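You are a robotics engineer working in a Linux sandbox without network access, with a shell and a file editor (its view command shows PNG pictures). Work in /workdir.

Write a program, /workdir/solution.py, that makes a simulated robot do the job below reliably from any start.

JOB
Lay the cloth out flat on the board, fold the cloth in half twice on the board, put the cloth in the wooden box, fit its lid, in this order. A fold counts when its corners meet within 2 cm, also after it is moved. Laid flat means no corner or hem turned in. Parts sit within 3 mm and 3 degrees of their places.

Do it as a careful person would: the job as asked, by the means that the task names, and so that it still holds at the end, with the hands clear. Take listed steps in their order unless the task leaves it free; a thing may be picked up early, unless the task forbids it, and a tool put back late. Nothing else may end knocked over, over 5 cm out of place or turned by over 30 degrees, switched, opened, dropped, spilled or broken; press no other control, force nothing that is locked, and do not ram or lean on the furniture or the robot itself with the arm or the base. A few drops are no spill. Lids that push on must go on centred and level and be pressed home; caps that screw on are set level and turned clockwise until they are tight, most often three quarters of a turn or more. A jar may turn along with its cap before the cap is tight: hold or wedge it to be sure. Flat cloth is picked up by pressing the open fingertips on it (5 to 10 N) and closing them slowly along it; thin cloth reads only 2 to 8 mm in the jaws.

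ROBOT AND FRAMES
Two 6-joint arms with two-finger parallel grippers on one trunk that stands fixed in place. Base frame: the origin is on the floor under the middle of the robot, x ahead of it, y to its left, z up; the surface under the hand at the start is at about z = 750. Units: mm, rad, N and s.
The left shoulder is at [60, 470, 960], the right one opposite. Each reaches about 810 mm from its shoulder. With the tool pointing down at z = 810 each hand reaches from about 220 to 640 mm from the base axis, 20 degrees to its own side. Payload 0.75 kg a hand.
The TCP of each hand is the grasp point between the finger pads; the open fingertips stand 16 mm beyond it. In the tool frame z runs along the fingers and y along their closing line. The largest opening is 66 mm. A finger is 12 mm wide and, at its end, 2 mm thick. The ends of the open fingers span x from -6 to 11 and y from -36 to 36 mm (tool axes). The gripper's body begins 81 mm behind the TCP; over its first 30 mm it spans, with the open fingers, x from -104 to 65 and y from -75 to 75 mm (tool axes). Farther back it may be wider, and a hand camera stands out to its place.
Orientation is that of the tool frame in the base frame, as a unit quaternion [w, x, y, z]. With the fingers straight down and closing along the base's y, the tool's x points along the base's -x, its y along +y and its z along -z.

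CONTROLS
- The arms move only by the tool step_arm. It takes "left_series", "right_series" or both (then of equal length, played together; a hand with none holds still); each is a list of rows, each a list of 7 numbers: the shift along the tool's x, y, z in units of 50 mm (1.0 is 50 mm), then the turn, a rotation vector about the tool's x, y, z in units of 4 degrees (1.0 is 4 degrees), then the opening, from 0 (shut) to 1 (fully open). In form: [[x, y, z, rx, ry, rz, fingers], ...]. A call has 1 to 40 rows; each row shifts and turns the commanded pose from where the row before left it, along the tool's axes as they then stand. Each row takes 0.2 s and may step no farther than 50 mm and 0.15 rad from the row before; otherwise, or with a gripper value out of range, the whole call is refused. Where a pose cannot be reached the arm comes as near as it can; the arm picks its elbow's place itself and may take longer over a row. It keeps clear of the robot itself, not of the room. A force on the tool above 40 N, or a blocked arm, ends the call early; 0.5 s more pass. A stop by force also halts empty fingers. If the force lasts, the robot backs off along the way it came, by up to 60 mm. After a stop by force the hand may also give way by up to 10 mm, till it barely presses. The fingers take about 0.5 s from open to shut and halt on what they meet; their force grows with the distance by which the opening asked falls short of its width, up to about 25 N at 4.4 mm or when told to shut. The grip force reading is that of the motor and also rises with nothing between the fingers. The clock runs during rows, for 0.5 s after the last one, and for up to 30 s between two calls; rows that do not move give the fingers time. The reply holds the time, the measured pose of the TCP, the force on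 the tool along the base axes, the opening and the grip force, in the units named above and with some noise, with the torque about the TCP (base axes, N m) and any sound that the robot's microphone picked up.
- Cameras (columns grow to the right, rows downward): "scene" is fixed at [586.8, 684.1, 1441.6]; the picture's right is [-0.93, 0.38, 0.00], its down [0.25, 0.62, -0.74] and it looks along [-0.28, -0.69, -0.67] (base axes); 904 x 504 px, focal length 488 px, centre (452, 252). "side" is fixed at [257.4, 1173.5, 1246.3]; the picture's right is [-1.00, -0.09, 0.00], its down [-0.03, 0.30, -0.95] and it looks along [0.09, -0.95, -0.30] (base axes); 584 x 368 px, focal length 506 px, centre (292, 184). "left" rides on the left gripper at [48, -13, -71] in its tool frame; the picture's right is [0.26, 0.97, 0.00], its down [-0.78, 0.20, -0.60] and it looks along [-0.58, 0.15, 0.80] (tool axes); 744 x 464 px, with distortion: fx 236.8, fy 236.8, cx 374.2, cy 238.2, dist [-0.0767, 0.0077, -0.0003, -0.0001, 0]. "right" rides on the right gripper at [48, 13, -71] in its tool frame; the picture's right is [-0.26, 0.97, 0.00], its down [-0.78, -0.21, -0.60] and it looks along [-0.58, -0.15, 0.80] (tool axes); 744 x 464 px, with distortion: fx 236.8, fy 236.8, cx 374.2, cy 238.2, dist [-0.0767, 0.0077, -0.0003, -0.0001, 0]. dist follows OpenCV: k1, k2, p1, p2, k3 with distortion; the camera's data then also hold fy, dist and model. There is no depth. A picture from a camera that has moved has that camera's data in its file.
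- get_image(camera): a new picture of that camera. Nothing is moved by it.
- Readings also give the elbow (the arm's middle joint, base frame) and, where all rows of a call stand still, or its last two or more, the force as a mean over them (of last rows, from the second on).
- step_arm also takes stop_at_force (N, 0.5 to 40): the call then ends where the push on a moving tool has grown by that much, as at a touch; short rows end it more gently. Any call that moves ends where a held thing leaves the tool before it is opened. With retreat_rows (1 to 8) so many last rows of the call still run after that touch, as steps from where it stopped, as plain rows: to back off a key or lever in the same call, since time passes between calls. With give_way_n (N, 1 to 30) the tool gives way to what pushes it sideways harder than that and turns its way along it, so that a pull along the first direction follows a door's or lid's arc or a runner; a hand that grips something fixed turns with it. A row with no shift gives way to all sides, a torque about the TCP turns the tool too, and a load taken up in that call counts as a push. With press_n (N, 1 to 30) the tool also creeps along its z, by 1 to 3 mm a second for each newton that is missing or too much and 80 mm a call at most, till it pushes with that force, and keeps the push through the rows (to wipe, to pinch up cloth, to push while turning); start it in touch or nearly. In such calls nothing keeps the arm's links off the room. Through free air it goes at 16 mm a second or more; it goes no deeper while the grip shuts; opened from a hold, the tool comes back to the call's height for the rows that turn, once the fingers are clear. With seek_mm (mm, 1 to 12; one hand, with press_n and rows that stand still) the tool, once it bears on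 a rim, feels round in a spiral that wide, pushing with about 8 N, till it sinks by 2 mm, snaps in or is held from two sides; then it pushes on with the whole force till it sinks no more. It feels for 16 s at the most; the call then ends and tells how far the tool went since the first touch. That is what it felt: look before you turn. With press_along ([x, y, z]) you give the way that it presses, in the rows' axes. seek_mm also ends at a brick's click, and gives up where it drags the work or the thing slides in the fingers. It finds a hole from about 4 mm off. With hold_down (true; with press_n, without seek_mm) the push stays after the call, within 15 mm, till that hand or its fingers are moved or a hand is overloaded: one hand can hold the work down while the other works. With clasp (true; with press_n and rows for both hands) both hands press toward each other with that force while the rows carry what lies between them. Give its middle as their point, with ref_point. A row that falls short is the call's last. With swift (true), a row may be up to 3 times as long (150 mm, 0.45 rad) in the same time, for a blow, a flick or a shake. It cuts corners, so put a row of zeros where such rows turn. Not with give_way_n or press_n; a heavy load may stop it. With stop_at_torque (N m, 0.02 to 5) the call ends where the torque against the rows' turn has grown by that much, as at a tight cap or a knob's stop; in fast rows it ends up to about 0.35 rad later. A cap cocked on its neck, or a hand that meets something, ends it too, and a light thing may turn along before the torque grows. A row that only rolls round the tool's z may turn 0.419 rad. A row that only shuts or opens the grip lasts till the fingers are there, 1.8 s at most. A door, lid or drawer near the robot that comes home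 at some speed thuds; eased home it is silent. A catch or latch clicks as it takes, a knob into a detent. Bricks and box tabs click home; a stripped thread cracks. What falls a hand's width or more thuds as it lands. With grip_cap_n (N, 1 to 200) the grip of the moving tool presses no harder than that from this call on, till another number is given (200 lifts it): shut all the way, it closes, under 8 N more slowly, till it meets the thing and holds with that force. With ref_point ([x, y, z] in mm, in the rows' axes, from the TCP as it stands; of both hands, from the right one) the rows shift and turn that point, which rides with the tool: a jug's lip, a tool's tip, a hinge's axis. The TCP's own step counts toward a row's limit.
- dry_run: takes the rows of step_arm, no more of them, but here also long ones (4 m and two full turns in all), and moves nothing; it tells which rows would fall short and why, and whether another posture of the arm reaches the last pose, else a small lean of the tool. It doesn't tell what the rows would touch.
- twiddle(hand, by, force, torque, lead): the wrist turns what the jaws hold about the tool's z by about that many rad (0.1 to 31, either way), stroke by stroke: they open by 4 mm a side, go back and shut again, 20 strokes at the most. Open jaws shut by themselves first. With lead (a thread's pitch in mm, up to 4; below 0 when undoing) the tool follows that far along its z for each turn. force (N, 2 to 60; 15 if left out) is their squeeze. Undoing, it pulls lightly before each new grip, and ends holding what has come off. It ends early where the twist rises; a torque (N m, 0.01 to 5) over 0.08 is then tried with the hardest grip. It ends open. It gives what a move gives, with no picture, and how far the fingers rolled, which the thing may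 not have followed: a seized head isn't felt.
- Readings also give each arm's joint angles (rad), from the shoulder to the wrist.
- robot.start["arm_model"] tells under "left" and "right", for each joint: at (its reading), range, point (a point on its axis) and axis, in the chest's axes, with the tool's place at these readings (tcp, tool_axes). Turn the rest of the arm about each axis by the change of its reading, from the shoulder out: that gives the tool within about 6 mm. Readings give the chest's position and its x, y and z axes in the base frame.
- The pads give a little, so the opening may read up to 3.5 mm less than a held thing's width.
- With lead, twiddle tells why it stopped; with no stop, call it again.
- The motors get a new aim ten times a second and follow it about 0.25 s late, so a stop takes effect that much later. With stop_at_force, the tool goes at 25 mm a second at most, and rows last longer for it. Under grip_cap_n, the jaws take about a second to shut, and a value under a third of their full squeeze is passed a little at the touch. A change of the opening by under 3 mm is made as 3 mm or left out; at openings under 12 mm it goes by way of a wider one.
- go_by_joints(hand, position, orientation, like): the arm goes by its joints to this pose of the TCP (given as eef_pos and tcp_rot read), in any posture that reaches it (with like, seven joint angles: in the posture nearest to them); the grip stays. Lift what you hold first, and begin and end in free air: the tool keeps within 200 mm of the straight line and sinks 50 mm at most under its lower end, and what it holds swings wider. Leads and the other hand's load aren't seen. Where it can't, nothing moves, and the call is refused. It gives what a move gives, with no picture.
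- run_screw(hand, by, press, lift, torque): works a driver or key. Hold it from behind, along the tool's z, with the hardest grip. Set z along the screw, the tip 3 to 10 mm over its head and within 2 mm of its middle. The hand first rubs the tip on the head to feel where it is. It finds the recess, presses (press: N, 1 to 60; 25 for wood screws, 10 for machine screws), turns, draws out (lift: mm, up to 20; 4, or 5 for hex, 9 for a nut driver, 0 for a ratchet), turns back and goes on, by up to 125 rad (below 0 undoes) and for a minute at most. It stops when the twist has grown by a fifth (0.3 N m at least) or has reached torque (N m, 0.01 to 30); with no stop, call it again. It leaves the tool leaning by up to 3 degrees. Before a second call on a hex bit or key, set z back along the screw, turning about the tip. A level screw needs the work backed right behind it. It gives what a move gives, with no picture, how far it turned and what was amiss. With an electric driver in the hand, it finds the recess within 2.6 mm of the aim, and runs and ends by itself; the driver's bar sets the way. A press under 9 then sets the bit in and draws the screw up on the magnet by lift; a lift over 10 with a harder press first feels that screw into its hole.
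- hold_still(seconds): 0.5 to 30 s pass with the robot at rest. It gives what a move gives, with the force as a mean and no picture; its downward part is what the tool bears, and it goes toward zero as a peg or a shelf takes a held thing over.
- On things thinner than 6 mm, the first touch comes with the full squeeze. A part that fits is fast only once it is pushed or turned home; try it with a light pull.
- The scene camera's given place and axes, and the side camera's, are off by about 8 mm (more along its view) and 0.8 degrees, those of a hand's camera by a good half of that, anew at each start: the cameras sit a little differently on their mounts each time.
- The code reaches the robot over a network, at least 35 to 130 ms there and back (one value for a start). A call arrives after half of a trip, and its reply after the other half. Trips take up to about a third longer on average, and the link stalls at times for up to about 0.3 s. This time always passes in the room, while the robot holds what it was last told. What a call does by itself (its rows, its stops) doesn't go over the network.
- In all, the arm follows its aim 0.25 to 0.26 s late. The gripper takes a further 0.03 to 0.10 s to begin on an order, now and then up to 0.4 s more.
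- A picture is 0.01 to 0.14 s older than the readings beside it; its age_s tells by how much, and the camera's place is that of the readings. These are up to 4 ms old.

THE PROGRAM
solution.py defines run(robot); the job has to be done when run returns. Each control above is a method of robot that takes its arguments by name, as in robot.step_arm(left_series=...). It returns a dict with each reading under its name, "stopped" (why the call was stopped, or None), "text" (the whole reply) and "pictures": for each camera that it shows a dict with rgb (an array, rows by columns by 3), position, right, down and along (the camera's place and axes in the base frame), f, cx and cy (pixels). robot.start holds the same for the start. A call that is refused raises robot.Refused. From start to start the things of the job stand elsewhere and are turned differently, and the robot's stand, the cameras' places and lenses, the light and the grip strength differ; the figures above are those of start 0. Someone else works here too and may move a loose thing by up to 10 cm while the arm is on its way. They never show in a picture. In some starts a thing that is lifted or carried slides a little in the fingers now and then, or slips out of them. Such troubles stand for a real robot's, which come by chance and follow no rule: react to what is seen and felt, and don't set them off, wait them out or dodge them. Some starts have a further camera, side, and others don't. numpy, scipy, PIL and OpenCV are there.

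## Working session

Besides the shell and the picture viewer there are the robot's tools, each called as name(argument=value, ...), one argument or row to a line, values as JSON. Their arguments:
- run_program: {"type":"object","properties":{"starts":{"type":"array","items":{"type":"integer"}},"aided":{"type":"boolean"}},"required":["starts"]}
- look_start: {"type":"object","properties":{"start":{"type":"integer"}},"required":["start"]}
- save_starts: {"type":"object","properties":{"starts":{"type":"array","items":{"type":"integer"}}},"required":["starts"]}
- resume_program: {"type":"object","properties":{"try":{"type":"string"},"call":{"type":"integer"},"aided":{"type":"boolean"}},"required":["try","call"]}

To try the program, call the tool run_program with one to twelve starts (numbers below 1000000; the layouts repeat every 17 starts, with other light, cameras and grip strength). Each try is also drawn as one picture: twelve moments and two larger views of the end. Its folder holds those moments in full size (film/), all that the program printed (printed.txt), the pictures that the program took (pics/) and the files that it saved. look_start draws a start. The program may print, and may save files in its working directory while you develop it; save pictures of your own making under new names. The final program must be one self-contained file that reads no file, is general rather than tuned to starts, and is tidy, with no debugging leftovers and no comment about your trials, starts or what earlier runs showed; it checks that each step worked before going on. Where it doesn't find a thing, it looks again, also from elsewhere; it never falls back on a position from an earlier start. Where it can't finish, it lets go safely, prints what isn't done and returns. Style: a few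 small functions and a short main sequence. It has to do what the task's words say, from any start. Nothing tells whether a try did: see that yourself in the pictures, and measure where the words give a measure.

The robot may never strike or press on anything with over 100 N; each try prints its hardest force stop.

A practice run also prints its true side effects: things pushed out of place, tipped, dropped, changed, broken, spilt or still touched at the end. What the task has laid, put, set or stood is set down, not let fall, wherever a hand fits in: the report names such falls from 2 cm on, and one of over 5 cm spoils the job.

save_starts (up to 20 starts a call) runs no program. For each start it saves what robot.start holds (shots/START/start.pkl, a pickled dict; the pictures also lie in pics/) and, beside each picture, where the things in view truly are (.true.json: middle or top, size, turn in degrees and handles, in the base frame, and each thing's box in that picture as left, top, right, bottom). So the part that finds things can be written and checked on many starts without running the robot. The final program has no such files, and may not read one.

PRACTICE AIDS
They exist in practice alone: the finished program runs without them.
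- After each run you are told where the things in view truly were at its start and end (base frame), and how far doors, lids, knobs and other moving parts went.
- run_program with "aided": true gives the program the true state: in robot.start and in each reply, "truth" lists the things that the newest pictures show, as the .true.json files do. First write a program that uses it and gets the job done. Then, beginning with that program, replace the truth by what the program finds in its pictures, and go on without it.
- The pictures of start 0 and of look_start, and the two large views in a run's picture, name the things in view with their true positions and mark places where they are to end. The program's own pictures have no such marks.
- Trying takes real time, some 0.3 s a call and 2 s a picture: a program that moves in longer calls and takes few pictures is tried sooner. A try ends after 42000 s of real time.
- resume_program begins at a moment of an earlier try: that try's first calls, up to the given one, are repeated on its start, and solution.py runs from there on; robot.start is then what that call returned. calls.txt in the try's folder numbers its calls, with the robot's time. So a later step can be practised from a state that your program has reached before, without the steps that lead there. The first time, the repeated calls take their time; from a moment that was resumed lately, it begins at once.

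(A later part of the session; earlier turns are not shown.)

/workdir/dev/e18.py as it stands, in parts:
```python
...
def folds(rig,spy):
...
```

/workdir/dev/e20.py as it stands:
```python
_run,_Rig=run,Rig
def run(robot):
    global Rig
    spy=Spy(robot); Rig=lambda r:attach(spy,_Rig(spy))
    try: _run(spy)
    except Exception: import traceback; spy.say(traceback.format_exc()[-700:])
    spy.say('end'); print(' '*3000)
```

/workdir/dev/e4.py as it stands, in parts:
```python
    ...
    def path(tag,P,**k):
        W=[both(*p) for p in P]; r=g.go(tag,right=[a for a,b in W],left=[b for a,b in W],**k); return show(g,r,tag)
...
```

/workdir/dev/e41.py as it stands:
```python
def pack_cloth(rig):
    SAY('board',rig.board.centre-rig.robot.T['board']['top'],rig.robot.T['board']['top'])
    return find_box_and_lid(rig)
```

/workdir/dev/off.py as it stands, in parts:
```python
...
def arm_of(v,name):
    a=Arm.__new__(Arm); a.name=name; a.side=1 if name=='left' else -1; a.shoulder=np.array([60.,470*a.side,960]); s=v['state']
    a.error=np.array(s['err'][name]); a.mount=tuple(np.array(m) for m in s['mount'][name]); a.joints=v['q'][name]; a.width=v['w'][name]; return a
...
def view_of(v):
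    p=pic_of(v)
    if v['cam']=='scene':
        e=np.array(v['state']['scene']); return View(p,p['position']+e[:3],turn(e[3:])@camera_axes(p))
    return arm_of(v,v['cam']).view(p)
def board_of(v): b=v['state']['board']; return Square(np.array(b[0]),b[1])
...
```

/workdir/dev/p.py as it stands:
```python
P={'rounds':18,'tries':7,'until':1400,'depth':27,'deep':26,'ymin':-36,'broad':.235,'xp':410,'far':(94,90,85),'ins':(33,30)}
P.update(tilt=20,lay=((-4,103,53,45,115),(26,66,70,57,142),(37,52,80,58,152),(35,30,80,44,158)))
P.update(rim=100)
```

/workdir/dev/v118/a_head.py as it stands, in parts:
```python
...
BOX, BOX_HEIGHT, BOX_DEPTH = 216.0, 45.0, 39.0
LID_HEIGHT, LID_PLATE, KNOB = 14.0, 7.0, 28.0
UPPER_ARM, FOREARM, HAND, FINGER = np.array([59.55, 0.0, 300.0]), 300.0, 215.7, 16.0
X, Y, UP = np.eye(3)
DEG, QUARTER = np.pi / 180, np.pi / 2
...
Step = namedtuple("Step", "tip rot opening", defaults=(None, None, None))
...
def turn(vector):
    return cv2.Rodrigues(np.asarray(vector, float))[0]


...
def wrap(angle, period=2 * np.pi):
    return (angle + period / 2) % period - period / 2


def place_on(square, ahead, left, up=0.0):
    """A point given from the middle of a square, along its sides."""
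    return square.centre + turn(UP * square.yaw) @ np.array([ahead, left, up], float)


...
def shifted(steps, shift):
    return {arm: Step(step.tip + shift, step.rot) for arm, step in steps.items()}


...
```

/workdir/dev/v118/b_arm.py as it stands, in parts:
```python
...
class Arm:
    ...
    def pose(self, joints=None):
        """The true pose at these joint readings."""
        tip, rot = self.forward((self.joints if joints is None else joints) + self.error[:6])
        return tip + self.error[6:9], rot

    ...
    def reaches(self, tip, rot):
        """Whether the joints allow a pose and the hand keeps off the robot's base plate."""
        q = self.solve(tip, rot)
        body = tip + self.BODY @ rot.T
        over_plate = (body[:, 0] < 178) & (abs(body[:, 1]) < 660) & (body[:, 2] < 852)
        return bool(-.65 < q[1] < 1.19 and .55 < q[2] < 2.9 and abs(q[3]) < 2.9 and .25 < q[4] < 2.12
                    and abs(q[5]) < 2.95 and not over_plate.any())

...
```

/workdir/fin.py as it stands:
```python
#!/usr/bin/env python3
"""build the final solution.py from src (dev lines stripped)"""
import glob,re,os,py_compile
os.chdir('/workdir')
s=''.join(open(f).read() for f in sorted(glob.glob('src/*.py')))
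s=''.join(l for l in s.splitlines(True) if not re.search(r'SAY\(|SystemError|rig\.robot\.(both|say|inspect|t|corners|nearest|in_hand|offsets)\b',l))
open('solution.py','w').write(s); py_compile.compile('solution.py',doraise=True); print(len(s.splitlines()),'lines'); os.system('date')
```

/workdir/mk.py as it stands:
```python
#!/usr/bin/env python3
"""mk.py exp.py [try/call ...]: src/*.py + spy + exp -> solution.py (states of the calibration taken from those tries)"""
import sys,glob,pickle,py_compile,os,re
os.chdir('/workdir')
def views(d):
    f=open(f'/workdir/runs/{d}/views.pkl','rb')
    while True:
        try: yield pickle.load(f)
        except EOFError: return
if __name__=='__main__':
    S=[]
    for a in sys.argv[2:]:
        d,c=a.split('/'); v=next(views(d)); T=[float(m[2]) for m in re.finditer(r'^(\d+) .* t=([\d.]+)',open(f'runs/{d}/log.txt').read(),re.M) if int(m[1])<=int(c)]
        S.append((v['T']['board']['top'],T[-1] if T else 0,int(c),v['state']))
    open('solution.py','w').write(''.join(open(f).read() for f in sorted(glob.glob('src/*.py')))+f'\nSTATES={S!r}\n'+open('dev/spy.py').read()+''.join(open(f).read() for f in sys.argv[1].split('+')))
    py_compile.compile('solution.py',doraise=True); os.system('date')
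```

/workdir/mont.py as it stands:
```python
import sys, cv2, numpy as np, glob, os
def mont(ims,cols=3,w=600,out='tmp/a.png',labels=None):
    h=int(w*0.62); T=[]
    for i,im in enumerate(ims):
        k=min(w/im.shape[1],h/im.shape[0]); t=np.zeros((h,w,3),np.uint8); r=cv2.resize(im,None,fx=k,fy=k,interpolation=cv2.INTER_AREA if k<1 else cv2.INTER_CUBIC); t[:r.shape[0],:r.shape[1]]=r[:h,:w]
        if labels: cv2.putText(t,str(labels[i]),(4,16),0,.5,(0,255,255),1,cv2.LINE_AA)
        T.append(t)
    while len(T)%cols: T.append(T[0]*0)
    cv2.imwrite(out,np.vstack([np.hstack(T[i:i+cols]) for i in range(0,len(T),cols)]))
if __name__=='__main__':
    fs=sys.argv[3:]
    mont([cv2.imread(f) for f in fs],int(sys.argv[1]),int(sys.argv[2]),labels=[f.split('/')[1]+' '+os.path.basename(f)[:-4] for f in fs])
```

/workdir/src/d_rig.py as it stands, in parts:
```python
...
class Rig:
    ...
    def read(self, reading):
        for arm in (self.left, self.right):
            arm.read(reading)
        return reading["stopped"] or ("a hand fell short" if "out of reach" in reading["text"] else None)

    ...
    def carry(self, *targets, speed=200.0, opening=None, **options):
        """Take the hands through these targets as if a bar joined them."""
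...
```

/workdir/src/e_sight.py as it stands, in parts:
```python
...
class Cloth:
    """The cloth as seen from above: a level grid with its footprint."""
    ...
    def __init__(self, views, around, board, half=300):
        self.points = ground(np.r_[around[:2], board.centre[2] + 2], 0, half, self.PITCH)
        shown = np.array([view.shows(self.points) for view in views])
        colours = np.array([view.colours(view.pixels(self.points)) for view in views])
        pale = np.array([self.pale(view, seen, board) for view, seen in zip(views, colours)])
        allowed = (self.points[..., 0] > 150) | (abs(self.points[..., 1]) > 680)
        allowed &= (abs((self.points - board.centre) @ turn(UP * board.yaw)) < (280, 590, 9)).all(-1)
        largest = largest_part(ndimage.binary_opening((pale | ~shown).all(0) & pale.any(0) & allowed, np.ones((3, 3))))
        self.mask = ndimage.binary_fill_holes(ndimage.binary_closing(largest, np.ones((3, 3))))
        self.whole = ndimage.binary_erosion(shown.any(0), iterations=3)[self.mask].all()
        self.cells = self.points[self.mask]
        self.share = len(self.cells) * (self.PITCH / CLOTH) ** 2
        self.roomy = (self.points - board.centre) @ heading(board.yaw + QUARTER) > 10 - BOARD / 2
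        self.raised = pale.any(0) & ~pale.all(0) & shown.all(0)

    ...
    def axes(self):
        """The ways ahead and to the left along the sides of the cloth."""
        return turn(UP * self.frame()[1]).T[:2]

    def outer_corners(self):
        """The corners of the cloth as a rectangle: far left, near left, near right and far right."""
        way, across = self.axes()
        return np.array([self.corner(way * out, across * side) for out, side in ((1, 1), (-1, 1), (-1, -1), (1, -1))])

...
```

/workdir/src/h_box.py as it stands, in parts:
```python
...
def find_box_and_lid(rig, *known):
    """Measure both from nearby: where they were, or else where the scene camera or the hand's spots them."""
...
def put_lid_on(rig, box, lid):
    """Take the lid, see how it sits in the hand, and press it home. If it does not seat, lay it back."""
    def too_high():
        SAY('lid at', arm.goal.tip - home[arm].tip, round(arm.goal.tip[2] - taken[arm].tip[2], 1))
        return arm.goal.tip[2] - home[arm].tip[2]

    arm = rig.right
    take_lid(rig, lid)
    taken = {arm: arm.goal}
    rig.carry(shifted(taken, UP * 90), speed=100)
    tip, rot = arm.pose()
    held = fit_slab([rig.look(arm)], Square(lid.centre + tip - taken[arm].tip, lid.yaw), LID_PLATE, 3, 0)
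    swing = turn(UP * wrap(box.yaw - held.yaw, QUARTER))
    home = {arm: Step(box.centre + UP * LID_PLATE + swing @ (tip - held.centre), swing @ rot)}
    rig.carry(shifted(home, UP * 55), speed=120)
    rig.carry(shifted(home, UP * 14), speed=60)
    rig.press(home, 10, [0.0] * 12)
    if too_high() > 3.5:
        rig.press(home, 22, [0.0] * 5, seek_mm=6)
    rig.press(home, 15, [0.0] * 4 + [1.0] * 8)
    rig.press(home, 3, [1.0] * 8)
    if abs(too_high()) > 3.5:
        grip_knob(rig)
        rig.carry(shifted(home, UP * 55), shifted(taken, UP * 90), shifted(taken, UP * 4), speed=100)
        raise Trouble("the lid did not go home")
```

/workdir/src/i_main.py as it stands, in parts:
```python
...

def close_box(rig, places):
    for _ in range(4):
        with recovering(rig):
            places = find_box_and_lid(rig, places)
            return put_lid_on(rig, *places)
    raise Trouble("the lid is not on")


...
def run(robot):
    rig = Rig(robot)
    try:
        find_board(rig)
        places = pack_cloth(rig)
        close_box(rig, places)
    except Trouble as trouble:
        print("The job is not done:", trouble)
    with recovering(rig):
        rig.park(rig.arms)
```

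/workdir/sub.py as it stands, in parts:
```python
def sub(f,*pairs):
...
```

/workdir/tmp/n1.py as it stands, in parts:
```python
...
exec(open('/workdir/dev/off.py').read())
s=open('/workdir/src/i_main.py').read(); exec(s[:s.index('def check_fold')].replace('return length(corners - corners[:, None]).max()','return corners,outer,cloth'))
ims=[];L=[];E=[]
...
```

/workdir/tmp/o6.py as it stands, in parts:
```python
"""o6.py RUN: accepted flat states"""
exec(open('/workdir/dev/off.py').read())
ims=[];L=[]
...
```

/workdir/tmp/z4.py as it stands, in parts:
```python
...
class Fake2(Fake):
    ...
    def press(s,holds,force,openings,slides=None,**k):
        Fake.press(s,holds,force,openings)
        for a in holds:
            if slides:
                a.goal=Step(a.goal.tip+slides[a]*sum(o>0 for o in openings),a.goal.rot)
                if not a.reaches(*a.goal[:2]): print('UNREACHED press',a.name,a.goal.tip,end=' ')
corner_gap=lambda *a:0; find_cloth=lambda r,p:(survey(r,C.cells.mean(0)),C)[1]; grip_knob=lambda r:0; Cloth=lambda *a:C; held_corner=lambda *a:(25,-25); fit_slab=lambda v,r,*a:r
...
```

```bash
cd /workdir && for s in 15 202; do sed -E 's/ \[\[.*//; s/real=[0-9]+//' runs/120_start$s/printed.txt | grep -v '^ *$' | cut -c1-130;  grep -A1 'carry' runs/120_start$s/log.txt | grep ' r \[' | cut -c1-90; done
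```

```text
#28 t=49.7  fit [-0.3 -0.6 -0.8 -0.3] 171 [ 257.4 -481.9  773.2] -4.4
#34 t=60.3  fit [ 0.  -0.  -1.7  0.2] 242 [ 498.8 -549.9  740.4] 3.8
#36 t=60.3  start [258.0, -473.0, 755.0] -94.0 [244.2 -48.3 199.5]
#39 t=68.1  TROUBLE [66.0, 6.1]
stopped in row 11 (right hand): the force on the tool passed its limit at 43 N (the readings are from after the stop); the command
#43 t=70.1  ((70, 62), (112, 62)) [258.0, -473.0, 755.0] -94.0 [ 87.4  59.9 -10.5]
#46 t=77.0  TROUBLE [66.0, 6.1]
stopped in row 10 (right hand): the force on the tool passed its limit at 42 N (the readings are from after the stop); the command
#50 t=79.0  ((75, -62), (117, -62)) [258.0, -473.0, 755.0] -94.0 [ 89.4 -59.1 -11.3]
#55 t=88.5  ((70, 62), (70, 112)) [258.0, -473.0, 755.0] -94.0 [ 74.   92.5 -12.9]
#60 t=96.9  ((70, -62), (70, -118)) [258.0, -473.0, 755.0] -94.0 [ 73.3 -87.6 -13.2]
#63 t=105.6  TROUBLE [66.0, 6.1]
stopped in row 10 (right hand): the force on the tool passed its limit at 42 N (the readings are from after the stop); the command
#67 t=107.6  ((75, -62), (122, -62)) [258.0, -473.0, 755.0] -94.0 [ 88.9 -59.  -11.5]
The job is not done: x
#68 t=110.0  end
     r [ 332.7 -425.7  760.6] e=[ 0.7 -0.3  1.4] F=[1.9, 0.1, 2.5] w=6.1 g=0.1 lean=0 tilt
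     r [ 349.3 -425.3  762. ] e=[-24.6   3.4   2.9] F=[1.6, 0.0, 6.3] w=6.1 g=0.1 lean=-2 
     r [ 328.1 -549.7  759.9] e=[ 0.7 -0.3  0.7] F=[1.9, -0.4, 2.1] w=6.0 g=0.2 lean=0 til
     r [ 341.5 -551.5  761.2] e=[-27.8   1.2   2.1] F=[1.6, -0.7, 5.5] w=6.1 g=0.0 lean=-2
     r [ 333.6 -425.9  759.7] e=[ 1.6 -0.4  0.6] F=[1.6, 0.6, 3.0] w=6.0 g=0.0 lean=-0 til
     r [ 338.3 -395.3  760.2] e=[  2.5 -19.7   1.1] F=[-9.5, -17.6, 10.9] w=6.5 g=1.8 lean
     r [ 322.4 -548.9  759.7] e=[-0.1  0.2  0.5] F=[0.6, 0.3, 3.2] w=6.0 g=0.1 lean=0 tilt
     r [ 323.8 -574.9  759.9] e=[ 5.6 30.   0.8] F=[-9.1, 30.1, 16.6] w=6.6 g=2.6 lean=1 t
     r [ 327.4 -549.7  760.4] e=[-0.  -0.2  1.3] F=[1.3, 0.5, 2.8] w=6.0 g=0.1 lean=0 tilt
     r [ 341.1 -551.5  761. ] e=[-33.2   1.5   1.8] F=[-1.9, 0.7, 5.0] w=6.1 g=1.0 lean=-2
#28 t=50.2  fit [-0.  -0.5 -2.7  0. ] 122 [ 258.2 -482.5  773.9] -5.9
#34 t=61.0  fit [ 0.  -0.3 -4.3  0.1] 224 [ 500.  -549.5  739.7] 3.7
#36 t=61.0  start [259.0, -471.0, 760.0] -95.0 [247.  -33.4 201.4]
#39 t=68.7  TROUBLE [66.0, 6.5]
stopped in row 9 (right hand): the force on the tool passed its limit at 42 N (the readings are from after the stop); the commande
#43 t=70.9  ((70, 62), (112, 62)) [259.0, -471.0, 760.0] -95.0 [ 85.6  57.  -11.4]
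#46 t=77.7  TROUBLE [66.0, 6.8]
stopped in row 9 (right hand): the force on the tool passed its limit at 42 N (the readings are from after the stop); the commande
#50 t=79.7  ((75, -62), (117, -62)) [259.0, -471.0, 760.0] -95.0 [ 88.1 -57.5 -10.9]
#55 t=89.6  ((70, 62), (70, 112)) [259.0, -471.0, 760.0] -95.0 [ 72.5  89.8 -12.3]
#60 t=98.3  ((70, -62), (70, -118)) [259.0, -471.0, 760.0] -95.0 [ 74.9 -85.3 -13. ]
#63 t=107.2  TROUBLE [66.0, 6.8]
stopped in row 9 (right hand): the force on the tool passed its limit at 42 N (the readings are from after the stop); the commande
#67 t=109.2  ((75, -62), (122, -62)) [259.0, -471.0, 760.0] -95.0 [ 87.  -56.7 -12.9]
The job is not done: x
#68 t=111.8  end
     r [ 336.2 -429.7  761. ] e=[ 2.  -1.6  1.1] F=[0.1, 0.3, 3.5] w=6.5 g=0.0 lean=0 tilt
     r [ 348.8 -430.7  762.3] e=[-27.1   1.6   2.3] F=[1.7, 1.1, 5.0] w=6.5 g=0.1 lean=-2 
     r [ 327.5 -554.   761.1] e=[ 1.1 -2.1  1.2] F=[1.5, -0.1, 3.1] w=7.0 g=0.0 lean=0 til
     r [ 339.3 -555.1  762.4] e=[-28.9   1.    2.5] F=[1.3, -1.0, 5.8] w=6.8 g=0.1 lean=-2
     r [ 334.9 -430.2  760.3] e=[ 0.8 -2.1  0.4] F=[1.1, 0.0, 3.1] w=6.8 g=0.0 lean=0 tilt
     r [ 339.5 -400.7  761.6] e=[  0.3 -22.4   1.7] F=[-13.8, -17.5, 14.4] w=7.0 g=1.1 lea
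     r [ 323.5 -552.6  762.1] e=[ 2.1 -1.2  2.1] F=[2.0, -0.2, 2.9] w=6.8 g=0.0 lean=0 til
     r [ 323.9 -575.   760.9] e=[ 8.2 32.1  1. ] F=[-7.2, 31.1, 19.8] w=7.3 g=2.3 lean=1 t
     r [ 325.9 -554.1  759.9] e=[-0.6 -2.2 -0.1] F=[1.9, -0.7, 3.3] w=6.8 g=0.1 lean=-0 ti
     r [ 338.  -556.7  760.5] e=[-35.2   0.1   0.6] F=[1.6, -1.5, 4.7] w=6.8 g=0.1 lean=-3
```

```bash
cd /workdir && cat > tmp/ed.py <<'E'
import sys; sys.path.insert(0,'/workdir')
from sub import sub
sub('src/h_box.py','''    rig.press(home, 15, [0.0] * 4 + [1.0] * 8)
    rig.press(home, 3, [1.0] * 8)
''','''    for force in (8, 27, 3):
        rig.press(home, force, [1.0] * 9)
''')
sub('src/i_main.py','''            places = find_box_and_lid(rig, places)
            return put_lid_on(rig, *places)
''','''            box, lid = find_box_and_lid(rig, (box, lid))
            if min(place_on(box, -BOX / 2, side * BOX / 2)[0] for side in (1, -1)) < PLATE_FRONT - 6:
                print("the box lies partly under the robot's base plate, where the lid cannot go")
                break
            return put_lid_on(rig, box, lid)
''',"def close_box(rig, places):","def close_box(rig, box, lid):",'''        places = pack_cloth(rig)
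        close_box(rig, places)
''','''        box, lid = pack_cloth(rig)
        close_box(rig, box, lid)
''')
sub('src/a_head.py',"X, Y, UP = np.eye(3)","PLATE_FRONT = 158.0\nX, Y, UP = np.eye(3)")
sub('src/b_arm.py',"(body[:, 0] < 178)","(body[:, 0] < PLATE_FRONT + 20)")
sub('src/e_sight.py',"(self.points[..., 0] > 150)","(self.points[..., 0] > PLATE_FRONT - 8)")
E
python tmp/ed.py
./mk.py dev/p.py+dev/e20.py+dev/e41.py
```

```text
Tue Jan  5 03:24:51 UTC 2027
```

run_program(
  starts=[210,212,213,214,215,216,217,218,220,221,222,223],
  aided=true,
)

```text
start 210: the program ran to its end; ended at 132 s after 63 calls; force stops 0; side effects: none; picture: runs/121_start210/film.png
truly, at the start (base frame, mm): cloth middle [356.0, 301.0, 765.0], its own corners [[332.0, 369.0, 745.0], [271.0, 315.0, 756.0], [458.0, 265.0, 745.0], [373.0, 369.0, 748.0]], 23% lying open; board top [438.0, -94.0, 750.0], turned -84.0 degrees; cloth box top [384.0, -451.0, 750.0], turned -84.0 degrees; wooden lid middle [663.0, -408.0, 766.0], turned -90.0 degrees; wooden box middle [384.0, -451.0, 766.0], turned -84.0 degrees
truly, at the end (base frame, mm): cloth middle [356.0, 301.0, 765.0], its own corners [[332.0, 369.0, 745.0], [271.0, 315.0, 756.0], [458.0, 265.0, 745.0], [373.0, 369.0, 748.0]], 23% lying open; board top [438.0, -94.0, 750.0], turned -84.0 degrees; wooden lid middle [385.0, -458.0, 804.0], turned -83.0 degrees; wooden box middle [384.0, -458.0, 766.0], turned -83.0 degrees

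start 212: the program ran to its end; ended at 109 s after 62 calls; force stops 2, the hardest at 47 N; side effects: none; picture: runs/121_start212/film.png
truly, at the start (base frame, mm): cloth middle [284.0, 316.0, 759.0], its own corners [[249.0, 375.0, 742.0], [190.0, 321.0, 752.0], [388.0, 296.0, 742.0], [300.0, 394.0, 742.0]], 23% lying open; board top [380.0, -14.0, 747.0], turned -86.0 degrees; cloth box top [314.0, -369.0, 747.0], turned -86.0 degrees; wooden lid middle [559.0, -381.0, 763.0], turned 7.0 degrees; wooden box middle [314.0, -369.0, 763.0], turned -86.0 degrees
truly, at the end (base frame, mm): cloth middle [284.0, 316.0, 759.0], its own corners [[249.0, 375.0, 742.0], [190.0, 321.0, 752.0], [388.0, 296.0, 742.0], [300.0, 394.0, 742.0]], 23% lying open; board top [380.0, -14.0, 747.0], turned -86.0 degrees; cloth box top [317.0, -370.0, 747.0], turned -86.0 degrees; wooden lid middle [318.0, -371.0, 801.0], turned 4.0 degrees; wooden box middle [317.0, -370.0, 763.0], turned -86.0 degrees

start 213: the program ran to its end; ended at 127 s after 63 calls; force stops 1, the hardest at 42 N; side effects: none; picture: runs/121_start213/film.png
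truly, at the start (base frame, mm): cloth middle [440.0, 252.0, 748.0], its own corners [[400.0, 301.0, 734.0], [347.0, 258.0, 733.0], [542.0, 231.0, 731.0], [437.0, 339.0, 731.0]], 29% lying open; board top [445.0, -116.0, 736.0], turned -89.0 degrees; cloth box top [363.0, -468.0, 736.0], turned -89.0 degrees; wooden lid middle [628.0, -455.0, 752.0], turned 165.0 degrees; wooden box middle [363.0, -468.0, 753.0], turned -89.0 degrees; sage jar middle [813.0, -263.0, 777.0], turned -86.0 degrees
truly, at the end (base frame, mm): cloth middle [440.0, 252.0, 748.0], its own corners [[400.0, 301.0, 734.0], [347.0, 258.0, 733.0], [542.0, 231.0, 731.0], [437.0, 339.0, 731.0]], 29% lying open; board top [445.0, -116.0, 736.0], turned -89.0 degrees; cloth box top [362.0, -471.0, 736.0], turned -89.0 degrees; wooden lid middle [361.0, -471.0, 790.0], turned -179.0 degrees; wooden box middle [362.0, -471.0, 753.0], turned -89.0 degrees

start 214: the program ran to its end; ended at 129 s after 70 calls; force stops 1, the hardest at 44 N; side effects: none; picture: runs/121_start214/film.png
truly, at the start (base frame, mm): cloth middle [356.0, 313.0, 769.0], its own corners [[331.0, 371.0, 752.0], [261.0, 323.0, 756.0], [468.0, 276.0, 749.0], [366.0, 385.0, 753.0]], 25% lying open; board top [402.0, -34.0, 754.0], turned -83.0 degrees; cloth box top [355.0, -392.0, 754.0], turned -83.0 degrees; wooden lid middle [625.0, -348.0, 770.0], turned -75.0 degrees; wooden box middle [355.0, -392.0, 770.0], turned -83.0 degrees
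truly, at the end (base frame, mm): cloth middle [356.0, 313.0, 769.0], its own corners [[331.0, 371.0, 752.0], [261.0, 323.0, 756.0], [468.0, 276.0, 749.0], [366.0, 385.0, 753.0]], 25% lying open; board top [402.0, -34.0, 754.0], turned -83.0 degrees; cloth box top [355.0, -391.0, 754.0], turned -83.0 degrees; wooden lid middle [355.0, -390.0, 808.0], turned -83.0 degrees; wooden box middle [355.0, -391.0, 770.0], turned -83.0 degrees; sandal jar middle [729.0, 445.0, 795.0], turned -82.0 degrees

start 215: the program ran to its end; ended at 211 s after 110 calls; force stops 2, the hardest at 45 N; side effects: none; picture: runs/121_start215/film.png
truly, at the start (base frame, mm): cloth middle [427.0, 307.0, 758.0], its own corners [[422.0, 394.0, 744.0], [361.0, 345.0, 757.0], [510.0, 234.0, 745.0], [477.0, 372.0, 746.0]], 25% lying open; board top [431.0, -74.0, 750.0], turned -92.0 degrees; cloth box top [329.0, -421.0, 749.0], turned -92.0 degrees; wooden lid middle [579.0, -428.0, 765.0], turned -96.0 degrees; wooden box middle [329.0, -421.0, 766.0], turned -92.0 degrees; sage jar middle [790.0, -243.0, 790.0], turned -90.0 degrees; cassia jar middle [806.0, -330.0, 798.0], turned -111.0 degrees
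truly, at the end (base frame, mm): cloth middle [427.0, 307.0, 758.0], its own corners [[422.0, 394.0, 744.0], [361.0, 345.0, 757.0], [510.0, 234.0, 745.0], [477.0, 372.0, 746.0]], 25% lying open; board top [431.0, -74.0, 750.0], turned -92.0 degrees; cloth box top [326.0, -420.0, 749.0], turned -90.0 degrees; wooden lid middle [327.0, -421.0, 803.0], turned -90.0 degrees; wooden box middle [326.0, -420.0, 766.0], turned -90.0 degrees

start 216: the program ran to its end; ended at 112 s after 62 calls; force stops 1, the hardest at 45 N; side effects: none; picture: runs/121_start216/film.png
truly, at the start (base frame, mm): cloth middle [323.0, 285.0, 762.0], its own corners [[262.0, 338.0, 742.0], [244.0, 256.0, 754.0], [429.0, 312.0, 742.0], [314.0, 359.0, 742.0]], 22% lying open; board top [395.0, -81.0, 747.0], turned -85.0 degrees; cloth box top [337.0, -438.0, 747.0], turned -85.0 degrees; wooden lid middle [592.0, -428.0, 763.0], turned 179.0 degrees; wooden box middle [337.0, -438.0, 764.0], turned -85.0 degrees
truly, at the end (base frame, mm): cloth middle [323.0, 285.0, 762.0], its own corners [[262.0, 338.0, 742.0], [244.0, 256.0, 754.0], [429.0, 312.0, 742.0], [314.0, 359.0, 742.0]], 22% lying open; board top [395.0, -81.0, 747.0], turned -85.0 degrees; cloth box top [336.0, -436.0, 747.0], turned -85.0 degrees; wooden lid middle [335.0, -435.0, 801.0], turned -175.0 degrees; wooden box middle [336.0, -436.0, 764.0], turned -85.0 degrees

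start 217: the program ran to its end; ended at 102 s after 62 calls; force stops 2, the hardest at 56 N; side effects: none; picture: runs/121_start217/film.png
truly, at the start (base frame, mm): cloth middle [390.0, 260.0, 755.0], its own corners [[355.0, 322.0, 737.0], [307.0, 257.0, 744.0], [493.0, 251.0, 737.0], [411.0, 340.0, 739.0]], 24% lying open; board top [402.0, -98.0, 742.0], turned -87.0 degrees; cloth box top [328.0, -451.0, 742.0], turned -87.0 degrees; wooden lid middle [594.0, -451.0, 758.0], turned -84.0 degrees; wooden box middle [328.0, -451.0, 759.0], turned -87.0 degrees; sage jar middle [773.0, -237.0, 783.0], turned -85.0 degrees; cassia jar middle [797.0, -323.0, 791.0], turned -107.0 degrees; laurel jar middle [776.0, -111.0, 774.0], turned -88.0 degrees; orris jar middle [801.0, -422.0, 774.0], turned -99.0 degrees
truly, at the end (base frame, mm): cloth middle [390.0, 260.0, 755.0], its own corners [[355.0, 322.0, 737.0], [307.0, 257.0, 744.0], [493.0, 251.0, 737.0], [411.0, 340.0, 739.0]], 24% lying open; board top [402.0, -98.0, 742.0], turned -87.0 degrees; wooden lid middle [329.0, -451.0, 796.0], turned -87.0 degrees; wooden box middle [328.0, -451.0, 759.0], turned -87.0 degrees

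start 218: the program ran to its end; ended at 109 s after 62 calls; force stops 1, the hardest at 40 N; side effects: none; picture: runs/121_start218/film.png
truly, at the start (base frame, mm): cloth middle [447.0, 299.0, 751.0], its own corners [[394.0, 377.0, 734.0], [351.0, 290.0, 740.0], [552.0, 300.0, 734.0], [452.0, 386.0, 735.0]], 26% lying open; board top [450.0, -93.0, 739.0], turned -93.0 degrees; cloth box top [342.0, -438.0, 739.0], turned -93.0 degrees; wooden lid middle [626.0, -522.0, 755.0], turned -92.0 degrees; wooden box middle [342.0, -438.0, 756.0], turned -93.0 degrees; sage jar middle [806.0, -267.0, 780.0], turned -90.0 degrees; cassia jar middle [821.0, -356.0, 788.0], turned -112.0 degrees
truly, at the end (base frame, mm): cloth middle [447.0, 299.0, 751.0], its own corners [[394.0, 377.0, 734.0], [351.0, 290.0, 740.0], [552.0, 300.0, 734.0], [452.0, 386.0, 735.0]], 26% lying open; board top [450.0, -93.0, 739.0], turned -93.0 degrees; cloth box top [342.0, -439.0, 739.0], turned -93.0 degrees; wooden lid middle [342.0, -440.0, 793.0], turned -93.0 degrees; wooden box middle [342.0, -439.0, 756.0], turned -93.0 degrees

start 220: the program ran to its end; ended at 113 s after 62 calls; force stops 1, the hardest at 53 N; side effects: none; picture: runs/121_start220/film.png
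truly, at the start (base frame, mm): cloth middle [297.0, 347.0, 751.0], its own corners [[271.0, 459.0, 735.0], [210.0, 374.0, 742.0], [396.0, 288.0, 735.0], [329.0, 429.0, 735.0]], 28% lying open; board top [384.0, -2.0, 740.0], turned -84.0 degrees; cloth box top [331.0, -359.0, 740.0], turned -84.0 degrees; wooden lid middle [613.0, -424.0, 756.0], turned -168.0 degrees; wooden box middle [331.0, -359.0, 756.0], turned -84.0 degrees; sage jar middle [762.0, -118.0, 781.0], turned -81.0 degrees
truly, at the end (base frame, mm): cloth middle [297.0, 347.0, 751.0], its own corners [[271.0, 459.0, 735.0], [210.0, 374.0, 742.0], [396.0, 288.0, 735.0], [329.0, 429.0, 735.0]], 28% lying open; board top [384.0, -2.0, 740.0], turned -84.0 degrees; cloth box top [330.0, -360.0, 740.0], turned -84.0 degrees; wooden lid middle [329.0, -360.0, 794.0], turned -174.0 degrees; wooden box middle [330.0, -360.0, 756.0], turned -84.0 degrees

start 221: the program ran to its end; ended at 107 s after 62 calls; force stops 1, the hardest at 40 N; side effects: none; picture: runs/121_start221/film.png
truly, at the start (base frame, mm): cloth middle [456.0, 279.0, 765.0], its own corners [[426.0, 346.0, 745.0], [372.0, 281.0, 751.0], [552.0, 269.0, 745.0], [464.0, 349.0, 746.0]], 23% lying open; board top [398.0, -69.0, 750.0], turned -91.0 degrees; cloth box top [301.0, -417.0, 750.0], turned -91.0 degrees; wooden lid middle [562.0, -417.0, 766.0], turned -73.0 degrees; wooden box middle [301.0, -417.0, 767.0], turned -91.0 degrees
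truly, at the end (base frame, mm): cloth middle [456.0, 279.0, 765.0], its own corners [[426.0, 346.0, 745.0], [372.0, 281.0, 751.0], [552.0, 269.0, 745.0], [464.0, 349.0, 746.0]], 23% lying open; board top [398.0, -69.0, 750.0], turned -91.0 degrees; cloth box top [301.0, -418.0, 750.0], turned -91.0 degrees; wooden lid middle [300.0, -419.0, 804.0], turned -91.0 degrees; wooden box middle [301.0, -418.0, 767.0], turned -91.0 degrees

start 222: the program ran to its end; ended at 156 s after 92 calls; force stops 1, the hardest at 42 N; side effects: none; picture: runs/121_start222/film.png
truly, at the start (base frame, mm): cloth middle [465.0, 190.0, 750.0], its own corners [[426.0, 253.0, 733.0], [370.0, 185.0, 743.0], [577.0, 173.0, 733.0], [466.0, 266.0, 734.0]], 26% lying open; board top [434.0, -149.0, 738.0], turned -91.0 degrees; cloth box top [337.0, -497.0, 738.0], turned -91.0 degrees; wooden lid middle [604.0, -496.0, 754.0], turned 99.0 degrees; wooden box middle [337.0, -497.0, 755.0], turned -91.0 degrees
truly, at the end (base frame, mm): cloth middle [465.0, 190.0, 750.0], its own corners [[426.0, 253.0, 733.0], [370.0, 185.0, 743.0], [577.0, 173.0, 733.0], [466.0, 266.0, 734.0]], 26% lying open; board top [434.0, -149.0, 738.0], turned -91.0 degrees; wooden lid middle [334.0, -497.0, 792.0], turned 89.0 degrees; wooden box middle [335.0, -497.0, 755.0], turned -91.0 degrees

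start 223: the program ran to its end; ended at 136 s after 78 calls; force stops 1, the hardest at 43 N; side effects: none; picture: runs/121_start223/film.png
truly, at the start (base frame, mm): cloth middle [427.0, 351.0, 766.0], its own corners [[405.0, 417.0, 744.0], [342.0, 364.0, 752.0], [535.0, 308.0, 745.0], [442.0, 409.0, 744.0]], 22% lying open; board top [421.0, -32.0, 750.0], turned -91.0 degrees; cloth box top [324.0, -381.0, 750.0], turned -91.0 degrees; wooden lid middle [600.0, -383.0, 766.0], turned -117.0 degrees; wooden box middle [324.0, -381.0, 766.0], turned -91.0 degrees; sage jar middle [782.0, -195.0, 791.0], turned -89.0 degrees
truly, at the end (base frame, mm): cloth middle [427.0, 351.0, 766.0], its own corners [[405.0, 417.0, 744.0], [342.0, 364.0, 752.0], [535.0, 308.0, 745.0], [442.0, 409.0, 744.0]], 22% lying open; board top [421.0, -32.0, 750.0], turned -91.0 degrees; cloth box top [324.0, -380.0, 750.0], turned -91.0 degrees; wooden lid middle [325.0, -379.0, 804.0], turned -91.0 degrees; wooden box middle [324.0, -380.0, 766.0], turned -91.0 degrees
```

```bash
cd /workdir; for s in 210 213 214 215 222 223; do echo == $s; sed -E 's/ \[\[.*//; s/real=[0-9]+//' runs/121_start$s/printed.txt | grep -v '^ *$' | grep -vE 'board| end' | cut -c1-100; done; for s in 212 217 220; do echo == $s; grep -A1 'put_lid_on/press' runs/121_start$s/log.txt | grep -v '^--' | sed -E 's/ e=\[[^]]*\]//; s/\(the readings.*//' | cut -c1-130; done
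```

```text
== 210
#28 t=48.3  fit [ 0.1 -0.8 -0.1 -0.1] 251 [ 385.5 -450.1  789.9] 5.7
#34 t=59.0  fit [-0.1  0.4 -0.  -0.1] 204 [ 664.9 -406.3  759.1] -0.3
#41 t=70.8  fit [-0.   0.  -0.3 -0. ] 232 [ 385.4 -450.1  789.4] 5.7
#47 t=81.6  fit [-0.  -0.  -0.1  0. ] 229 [ 664.2 -406.8  758.8] -0.3
#49 t=86.6  fit [ 0. -0. -1. -0.] 49 [ 665.1 -407.   756.8] -0.5
#54 t=94.2  fit [ 0.1  0.7 -0.4 -0.3] 13 [ 663.7 -404.8  844.3] -1.8
#57 t=103.4  lid at [2.4 1.1 4. ] 42.5
#61 t=127.7  lid at [-3.1 -4.7  0.1] 38.5
== 213
#28 t=47.8  fit [-0.3 -0.7 -0.5 -0.4] 261 [ 361.5 -470.   772.1] 1.2
#34 t=58.2  fit [0.  0.2 0.  0. ] 254 [ 628.2 -460.8  742.1] -14.9
#41 t=69.7  fit [ 0.  -0.   0.3  0. ] 257 [ 362.6 -470.3  772.8] 1.2
#47 t=80.2  fit [ 0.   0.  -0.1  0. ] 239 [ 628.4 -460.6  741.8] -14.8
#49 t=84.7  fit [-0.  -0.1 -1.1  0. ] 52 [ 628.3 -462.1  739.7] -14.7
#54 t=92.4  fit [ 0.3  0.3  0.  -0.2] 15 [ 628.  -460.2  827.6] -15.7
#57 t=100.8  lid at [ 0.5 -1.6  4.4] 42.3
#61 t=123.9  lid at [  3.8 -10.3   1.6] 39.4
== 214
#28 t=50.3  fit [ 2.5 -0.7  0.1  0.5] 8 [ 968.2 -436.8  794.3] 26.6
the box or its lid is not where it was seen
#36 t=64.6  fit [-0.1 -0.5 -0.7  0.1] 255 [ 350.8 -390.3  792.8] 6.7
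#42 t=75.7  fit [-0.1  0.3 -0.7 -0.1] 247 [ 620.8 -345.   761.8] 14.5
#49 t=87.7  fit [ 0.  -0.   0.1 -0. ] 244 [ 351.  -390.7  793. ] 6.7
#55 t=98.7  fit [-0.  -0.   0.3 -0. ] 261 [ 620.4 -345.4  762.4] 14.5
#57 t=101.8  fit [ 0.   0.  -0.6  0. ] 60 [ 621.4 -344.8  761.2] 14.5
#62 t=109.7  fit [ 0.8 -0.6 -0.7 -0.1] 10 [ 621.1 -346.2  847.8] 14.2
#65 t=118.7  lid at [ 0.6 -0.7 -1.1] 37.9
#68 t=125.2  lid at [ 0.6 -1.5 -1.1] 37.9
== 215
#28 t=45.6  fit [ 0.1 -0.3 -0.2  0.2] 262 [ 327.8 -423.2  786.3] -2.2
#34 t=56.2  fit [-0.1 -0.1 -1.2 -0. ] 246 [ 577.5 -431.4  753.4] -6.0
#41 t=67.6  fit [ 0.   0.  -0.1  0. ] 254 [ 328.6 -422.7  786.1] -2.1
#47 t=77.9  fit [0.  0.  0.5 0. ] 251 [ 577.6 -431.1  754.3] -5.9
#49 t=82.5  fit [ 0.  0. -1.  0.] 59 [ 577.7 -430.5  752.3] -5.9
#54 t=91.0  fit [ 1.   2.2 -1.5 -0.5] 16 [ 579.3 -425.2  840.5] -8.6
#57 t=99.0  lid at [0.6 0.2 4.3] 46.1
#61 t=122.0  lid at [-1.1 -0.4  4.4] 46.2
#64 t=133.1  TROUBLE [66.0, 0.0]
a hand lost its hold
#73 t=144.6  fit [-0.2  0.1 -0.1  0.4] 251 [ 324.8 -421.1  786. ] -0.3
#79 t=154.9  fit [-0.1 -0.1 -0.5  0. ] 252 [ 574.  -433.   753.2] -5.8
#81 t=159.6  fit [ 0.6 -1.9 -0.6  0. ] 60 [ 589.4 -481.1  752.1] -5.6
#81 t=159.6  TROUBLE [66.0, 65.8]
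the lid has moved
#89 t=169.8  fit [ 0.  -0.   0.1 -0. ] 255 [ 325.2 -421.3  786.2] -0.3
#95 t=180.2  fit [ 0.6 -1.9  0.3  0. ] 264 [ 589.  -481.3  753.8] -5.7
#97 t=184.9  fit [ 0.  -0.  -0.4  0. ] 59 [ 589.9 -481.7  753. ] -5.6
#102 t=193.1  fit [-0.1  0.  -1.2  0.1] 9 [ 587.6 -481.9  836.3] -5.4
#105 t=201.3  lid at [ 0.   0.1 -2. ] 39.9
#108 t=207.4  lid at [ 0.8  1.9 -2.2] 39.7
== 222
#28 t=46.7  fit [-0.2 -0.6 -0.5  0.3] 255 [ 335.6 -500.3  775.5] -1.7
#34 t=57.2  fit [-0.2  0.4 -1.7 -0.1] 241 [ 602.5 -498.8  742.2] 8.3
#41 t=68.6  fit [ 0.  -0.   0.1  0. ] 253 [ 335.9 -500.4  775.8] -1.6
#47 t=79.0  fit [0.  0.  0.6 0. ] 254 [ 603.3 -498.6  743.4] 8.3
#49 t=81.8  fit [ 0.8 -2.2 -0.6 -0.2] 72 [ 623.6 -552.5  742.1] 7.4
#49 t=81.8  TROUBLE [66.0, 66.0]
the lid has moved
#57 t=93.4  fit [ 0.   0.  -0.2 -0. ] 238 [ 336.1 -500.4  775.3] -1.7
#63 t=103.9  fit [ 0.8  0.1 -0.  -0.1] 76 [ 623.4 -496.1  743.4] 7.8
the box or its lid is not where it was seen
#71 t=116.0  fit [-0.2 -0.6 -0.4  0.3] 254 [ 335.6 -500.4  775.9] -1.7
#77 t=126.5  fit [ 0.1 -0.3 -1.1 -0.2] 262 [ 636.  -585.   743.5] 7.9
#79 t=129.2  fit [-0.  -0.  -1.2  0. ] 59 [ 635.8 -585.3  741.1] 8.1
#84 t=137.0  fit [ 0.3 -0.7 -0.5 -0.1] 8 [ 636.  -584.9  828.6] 7.5
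#87 t=146.1  lid at [ 0.2 -0.8 -0.1] 40.3
#90 t=152.3  lid at [1.1 0.5 0. ] 40.4
== 223
#28 t=45.3  fit [ 0.  -0.5 -0.6 -0.2] 231 [ 321.6 -381.9  785.8] -1.2
#34 t=56.2  fit [ 0.1 -0.1 -1.  -0. ] 219 [ 597.5 -383.3  753.9] -27.0
#41 t=68.0  fit [ 0.  -0.  -0.1  0. ] 234 [ 322.  -382.1  785.5] -1.1
#47 t=78.7  fit [ 0.  -0.  -0.1  0. ] 214 [ 597.8 -383.3  753.7] -27.0
#49 t=82.9  fit [ 0.2 -2.4 -0.3  0. ] 61 [ 602.1 -443.2  753.1] -26.9
#49 t=82.9  TROUBLE [65.9, 65.9]
the lid has moved
#57 t=93.7  fit [ 0.   0.   0.2 -0. ] 239 [ 322.1 -381.9  785.9] -1.1
#63 t=104.3  fit [ 0.2 -2.7  0.2 -0. ] 233 [ 603.9 -451.3  754.1] -27.1
#65 t=108.6  fit [ 0.  -0.  -0.4  0. ] 61 [ 603.9 -452.3  753.2] -26.9
#70 t=116.9  fit [ 0.2 -0.7 -0.8 -0. ] 5 [ 603.4 -453.9  838.5] -27.1
#73 t=126.3  lid at [ 0.4 -0.5 -0.3] 40.1
#76 t=132.6  lid at [ 0.8  0.7 -0.2] 40.2
== 212
57  put_lid_on/press t=100.7 
     r [ 311.1 -371.5  791.4] F=[-7.6, -2.8, 28.2] w=26.3 g=32.3 lean=6 tilt=-0.4 face=49
58  put_lid_on/press t=101.5 stopped in row 1 (right hand): the force on the tool passed its limit at 44 N 
     r [ 308.7 -369.3  790.1] F=[0.4, -0.6, -2.5] w=49.0 g=0.1 lean=6 tilt=0.0 face=49
59  put_lid_on/press t=103.0 stopped in row 3 (right hand): the force on the tool passed its limit at 47 N 
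     r [ 312.3 -367.9  790. ] F=[-1.5, -0.5, 5.7] w=65.5 g=0.1 lean=7 tilt=-0.3 face=49
60  put_lid_on/press t=105.4 
     r [ 312.6 -367.6  790. ] F=[-1.1, -0.5, 5.9] w=65.8 g=1.2 lean=7 tilt=-0.5 face=50
== 217
57  put_lid_on/press t=94.8 
     r [ 337.9 -450.3  788.2] F=[-7.3, 0.2, 30.2] w=26.6 g=32.9 lean=6 tilt=-0.0 face=-42
58  put_lid_on/press t=95.6 stopped in row 1 (right hand): the force on the tool passed its limit at 43 N 
     r [ 338.  -450.2  789.1] F=[-1.4, -0.2, 0.3] w=57.4 g=0.0 lean=7 tilt=0.4 face=-42
59  put_lid_on/press t=96.8 stopped in row 3 (right hand): the force on the tool passed its limit at 56 N 
     r [ 338.  -451.3  788.4] F=[-1.7, -0.1, 4.2] w=65.8 g=0.2 lean=7 tilt=0.2 face=-42
60  put_lid_on/press t=99.1 
     r [ 338.  -451.3  788.4] F=[-1.5, 0.9, 5.3] w=65.8 g=0.3 lean=7 tilt=0.2 face=-42
== 220
57  put_lid_on/press t=103.2 
     r [ 336.5 -359.8  784.8] F=[-1.4, -0.4, 20.3] w=26.6 g=23.2 lean=6 tilt=0.2 face=-39
58  put_lid_on/press t=105.8 
     r [ 336.5 -358.2  785.1] F=[2.7, 1.3, 7.3] w=65.2 g=0.0 lean=6 tilt=0.2 face=-39
59  put_lid_on/press t=107.1 stopped in row 4 (right hand): the force on the tool passed its limit at 53 N 
     r [ 336.8 -357.6  785.1] F=[-2.2, 0.7, 4.6] w=65.9 g=0.1 lean=6 tilt=0.4 face=-39
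60  put_lid_on/press t=109.5 
     r [ 336.8 -357.6  785.1] F=[-2.8, -1.4, 7.0] w=65.9 g=0.2 lean=6 tilt=0.4 face=-39
```

```bash
cd /workdir && cat > tmp/o7.py <<'E'
exec(open('/workdir/dev/off.py').read()); import re
for d in sorted(glob.glob('runs/119_start*')+glob.glob('runs/121_start*')):
    V=list(mk.views(d[5:])); log=open(d+'/log.txt').read(); pr=open(d+'/printed.txt').read()
    for a,b in zip(V,V[1:]):
        if b['where']=='put_lid_on/look':
            m=[x for x in re.finditer(r'^(\d+) .*grip_knob/press.*\n +r \[(.*?)\]',log,re.M) if a['n']<int(x[1])<b['n']][-1]
            taken=np.array(m[2].split(),float); tip=arm_of(b,'right').pose()[0]
            A,B=a['T']['wooden lid'],b['T']['wooden lid']; f=re.search(r'#%d t=\S+ real=\d+ fit \[(.*?)\] (\d+)'%b['n'],pr); x=np.array(f[1].split(),float)
            h=re.search(r'lid at \[(.*?)\]',pr[f.end():])
            print(d[-3:],'true',(np.subtract(B['centre'],A['centre'])-tip+taken),round(wrap(B['yaw']-A['yaw'],90)),'fit',x[:2]*3,round(x[3]*5,1),f[2],'high',h and h[1].split()[2])
E
python tmp/o7.py
```

```text
200 true [-1.3 -0.6  0.8] 0 fit [-0.6 -0. ] -0.5 4 high 2.4
201 true [1.9 0.4 0.8] 1 fit [ 2.4 -0. ] 0.0 8 high -0.6
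202 true [-1.   2.  -0.4] 0 fit [-2.4  3.6] 0.5 13 high 16.
202 true [-0.9  4.8 -0.1] 0 fit [-2.7  3.3] 0.5 13 high 14.3
202 true [-0.7  3.9  1. ] 1 fit [-3.3  3. ] 1.0 13 high 17.7
202 true [-0.6  3.3  0.3] 1 fit [-1.8  2.4] 0.5 13 high 14.8
203 true [0.4 1.3 1.2] 0 fit [-0.3 -0. ] -0.5 5 high 1.8
204 true [-1.4  0.   0.5] 0 fit [-0.3  0.3] -0.5 9 high 1.
205 true [0.3 0.4 0.6] 0 fit [-1.2 -0. ] -0.0 11 high -1.2
206 true [ 0.  -1.4 -0.6] 0 fit [-0.  -2.1] 0.0 7 high 2.5
207 true [-0.4  0.1  0.4] 1 fit [2.1 0. ] -1.0 5 high 4.6
208 true [ 1.3 -1.4  0.5] 0 fit [0.3 0.9] -1.5 7 high 6.5
209 true [ 0.2 -1.  -0.8] 0 fit [0.3 0. ] -0.0 5 high 0.
210 true [ 2.5 -1.7 -1.9] -1 fit [0.3 3.6] -4.5 12 high 6.2
210 true [ 0.1  0.2 -3. ] 0 fit [0.9 5.7] -4.0 13 high 7.3
211 true [1.4 0.9 0.4] 0 fit [ 1.2 -1.5] 0.0 9 high -0.2
210 true [ 1.7 -1.9  0.6] 0 fit [0.3 2.1] -1.5 13 high 4.
212 true [ 1.9 -1.4  0.3] 0 fit [ 0.  -0.6] 0.0 16 high 3.2
213 true [ 1.3 -2.5 -0.7] 0 fit [0.9 0.9] -1.0 15 high 4.4
214 true [ 0.5 -1.   0.2] 0 fit [ 2.4 -1.8] -0.5 10 high -1.1
215 true [ 0.1 -0.2 -1.2] 0 fit [3.  6.6] -2.5 16 high 4.3
215 true [0.1 0.7 0. ] 1 fit [-0.3  0. ] 0.5 9 high -2.
216 true [-1.4  0.2  1.4] 0 fit [-0.  -0.6] -0.0 14 high -0.2
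217 true [-1.4 -1.7 -0.8] 0 fit [-0.  -2.7] -1.0 7 high 0.3
218 true [0.3 0.7 0.9] 1 fit [0.9 0.9] 0.5 9 high 1.2
220 true [-0.1 -0.5  0.1] 0 fit [ 0.6 -1.5] 0.0 7 high -0.9
221 true [-0.2  0.4  0.3] 0 fit [-0.3 -0.9] 0.5 21 high 0.8
222 true [-1.1 -2.1 -0.1] 0 fit [ 0.9 -2.1] -0.5 8 high -0.1
223 true [-0.9 -0.4 -1. ] 0 fit [ 0.6 -2.1] -0.0 5 high -0.3
```

```bash
cd /workdir && cat > tmp/ed.py <<'E'
import sys; sys.path.insert(0,'/workdir')
from sub import sub
sub('src/h_box.py',"(8, 27, 3)","(8, 21, 3)","Take the lid, see how it sits in the hand, and press it home.","Set the lid on the box and press it home.",
('''    tip, rot = arm.pose()
    held = fit_slab''',"    rig.carry(shifted(home, UP * 55), speed=120)"),'''    (tip, rot, _), swing = taken[arm], turn(UP * wrap(box.yaw - lid.yaw, QUARTER))
    home = {arm: Step(box.centre + UP * LID_PLATE + swing @ (tip - lid.centre), swing @ rot)}
''')
E
python tmp/ed.py; sed -n '/^def put_lid_on/,$p' src/h_box.py; echo "P={'until':2000,'ymin':-36}" > dev/p.py; python tmp/z4.py 2>&1 | grep -E 'UNRE|one|two|three|Err|comb |rot |cu |centre| s[0-2] |File' | grep -v 'DO ' | cut -c1-220; ./mk.py dev/p.py+dev/e20.py; python - <<'E'
exec(open('/workdir/dev/off.py').read())
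for o in [o for o in pickle.load(open('tmp/folds.pkl','rb')) if o['kind']=='B'][-4:]:
    v=o['S'][0]; B=board_of(v); V=[view_of(s) for s in o['S']]; C=Cloth(V,np.array(v['T']['cloth']['centre']),B,200)
    print([round(corner_gap(x,B,C.outer_corners()[0],*C.axes())) for x in V])
E
```

```text
def put_lid_on(rig, box, lid):
    """Set the lid on the box and press it home. If it does not seat, lay it back."""
    def too_high():
        SAY('lid at', arm.goal.tip - home[arm].tip, round(arm.goal.tip[2] - taken[arm].tip[2], 1))
        return arm.goal.tip[2] - home[arm].tip[2]

    arm = rig.right
    take_lid(rig, lid)
    taken = {arm: arm.goal}
    rig.carry(shifted(taken, UP * 90), speed=100)
    (tip, rot, _), swing = taken[arm], turn(UP * wrap(box.yaw - lid.yaw, QUARTER))
    home = {arm: Step(box.centre + UP * LID_PLATE + swing @ (tip - lid.centre), swing @ rot)}
    rig.carry(shifted(home, UP * 55), speed=120)
    rig.carry(shifted(home, UP * 14), speed=60)
    rig.press(home, 10, [0.0] * 12)
    if too_high() > 3.5:
        rig.press(home, 22, [0.0] * 5, seek_mm=6)
    for force in (8, 21, 3):
        rig.press(home, force, [1.0] * 9)
    if abs(too_high()) > 3.5:
        grip_knob(rig)
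        rig.carry(shifted(home, UP * 55), shifted(taken, UP * 90), shifted(taken, UP * 4), speed=100)
        raise Trouble("the lid did not go home")


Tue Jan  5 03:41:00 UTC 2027
[23, 18, 20]
[27, 24, 24]
[12, 13, 14]
[14, 15, 15]
```

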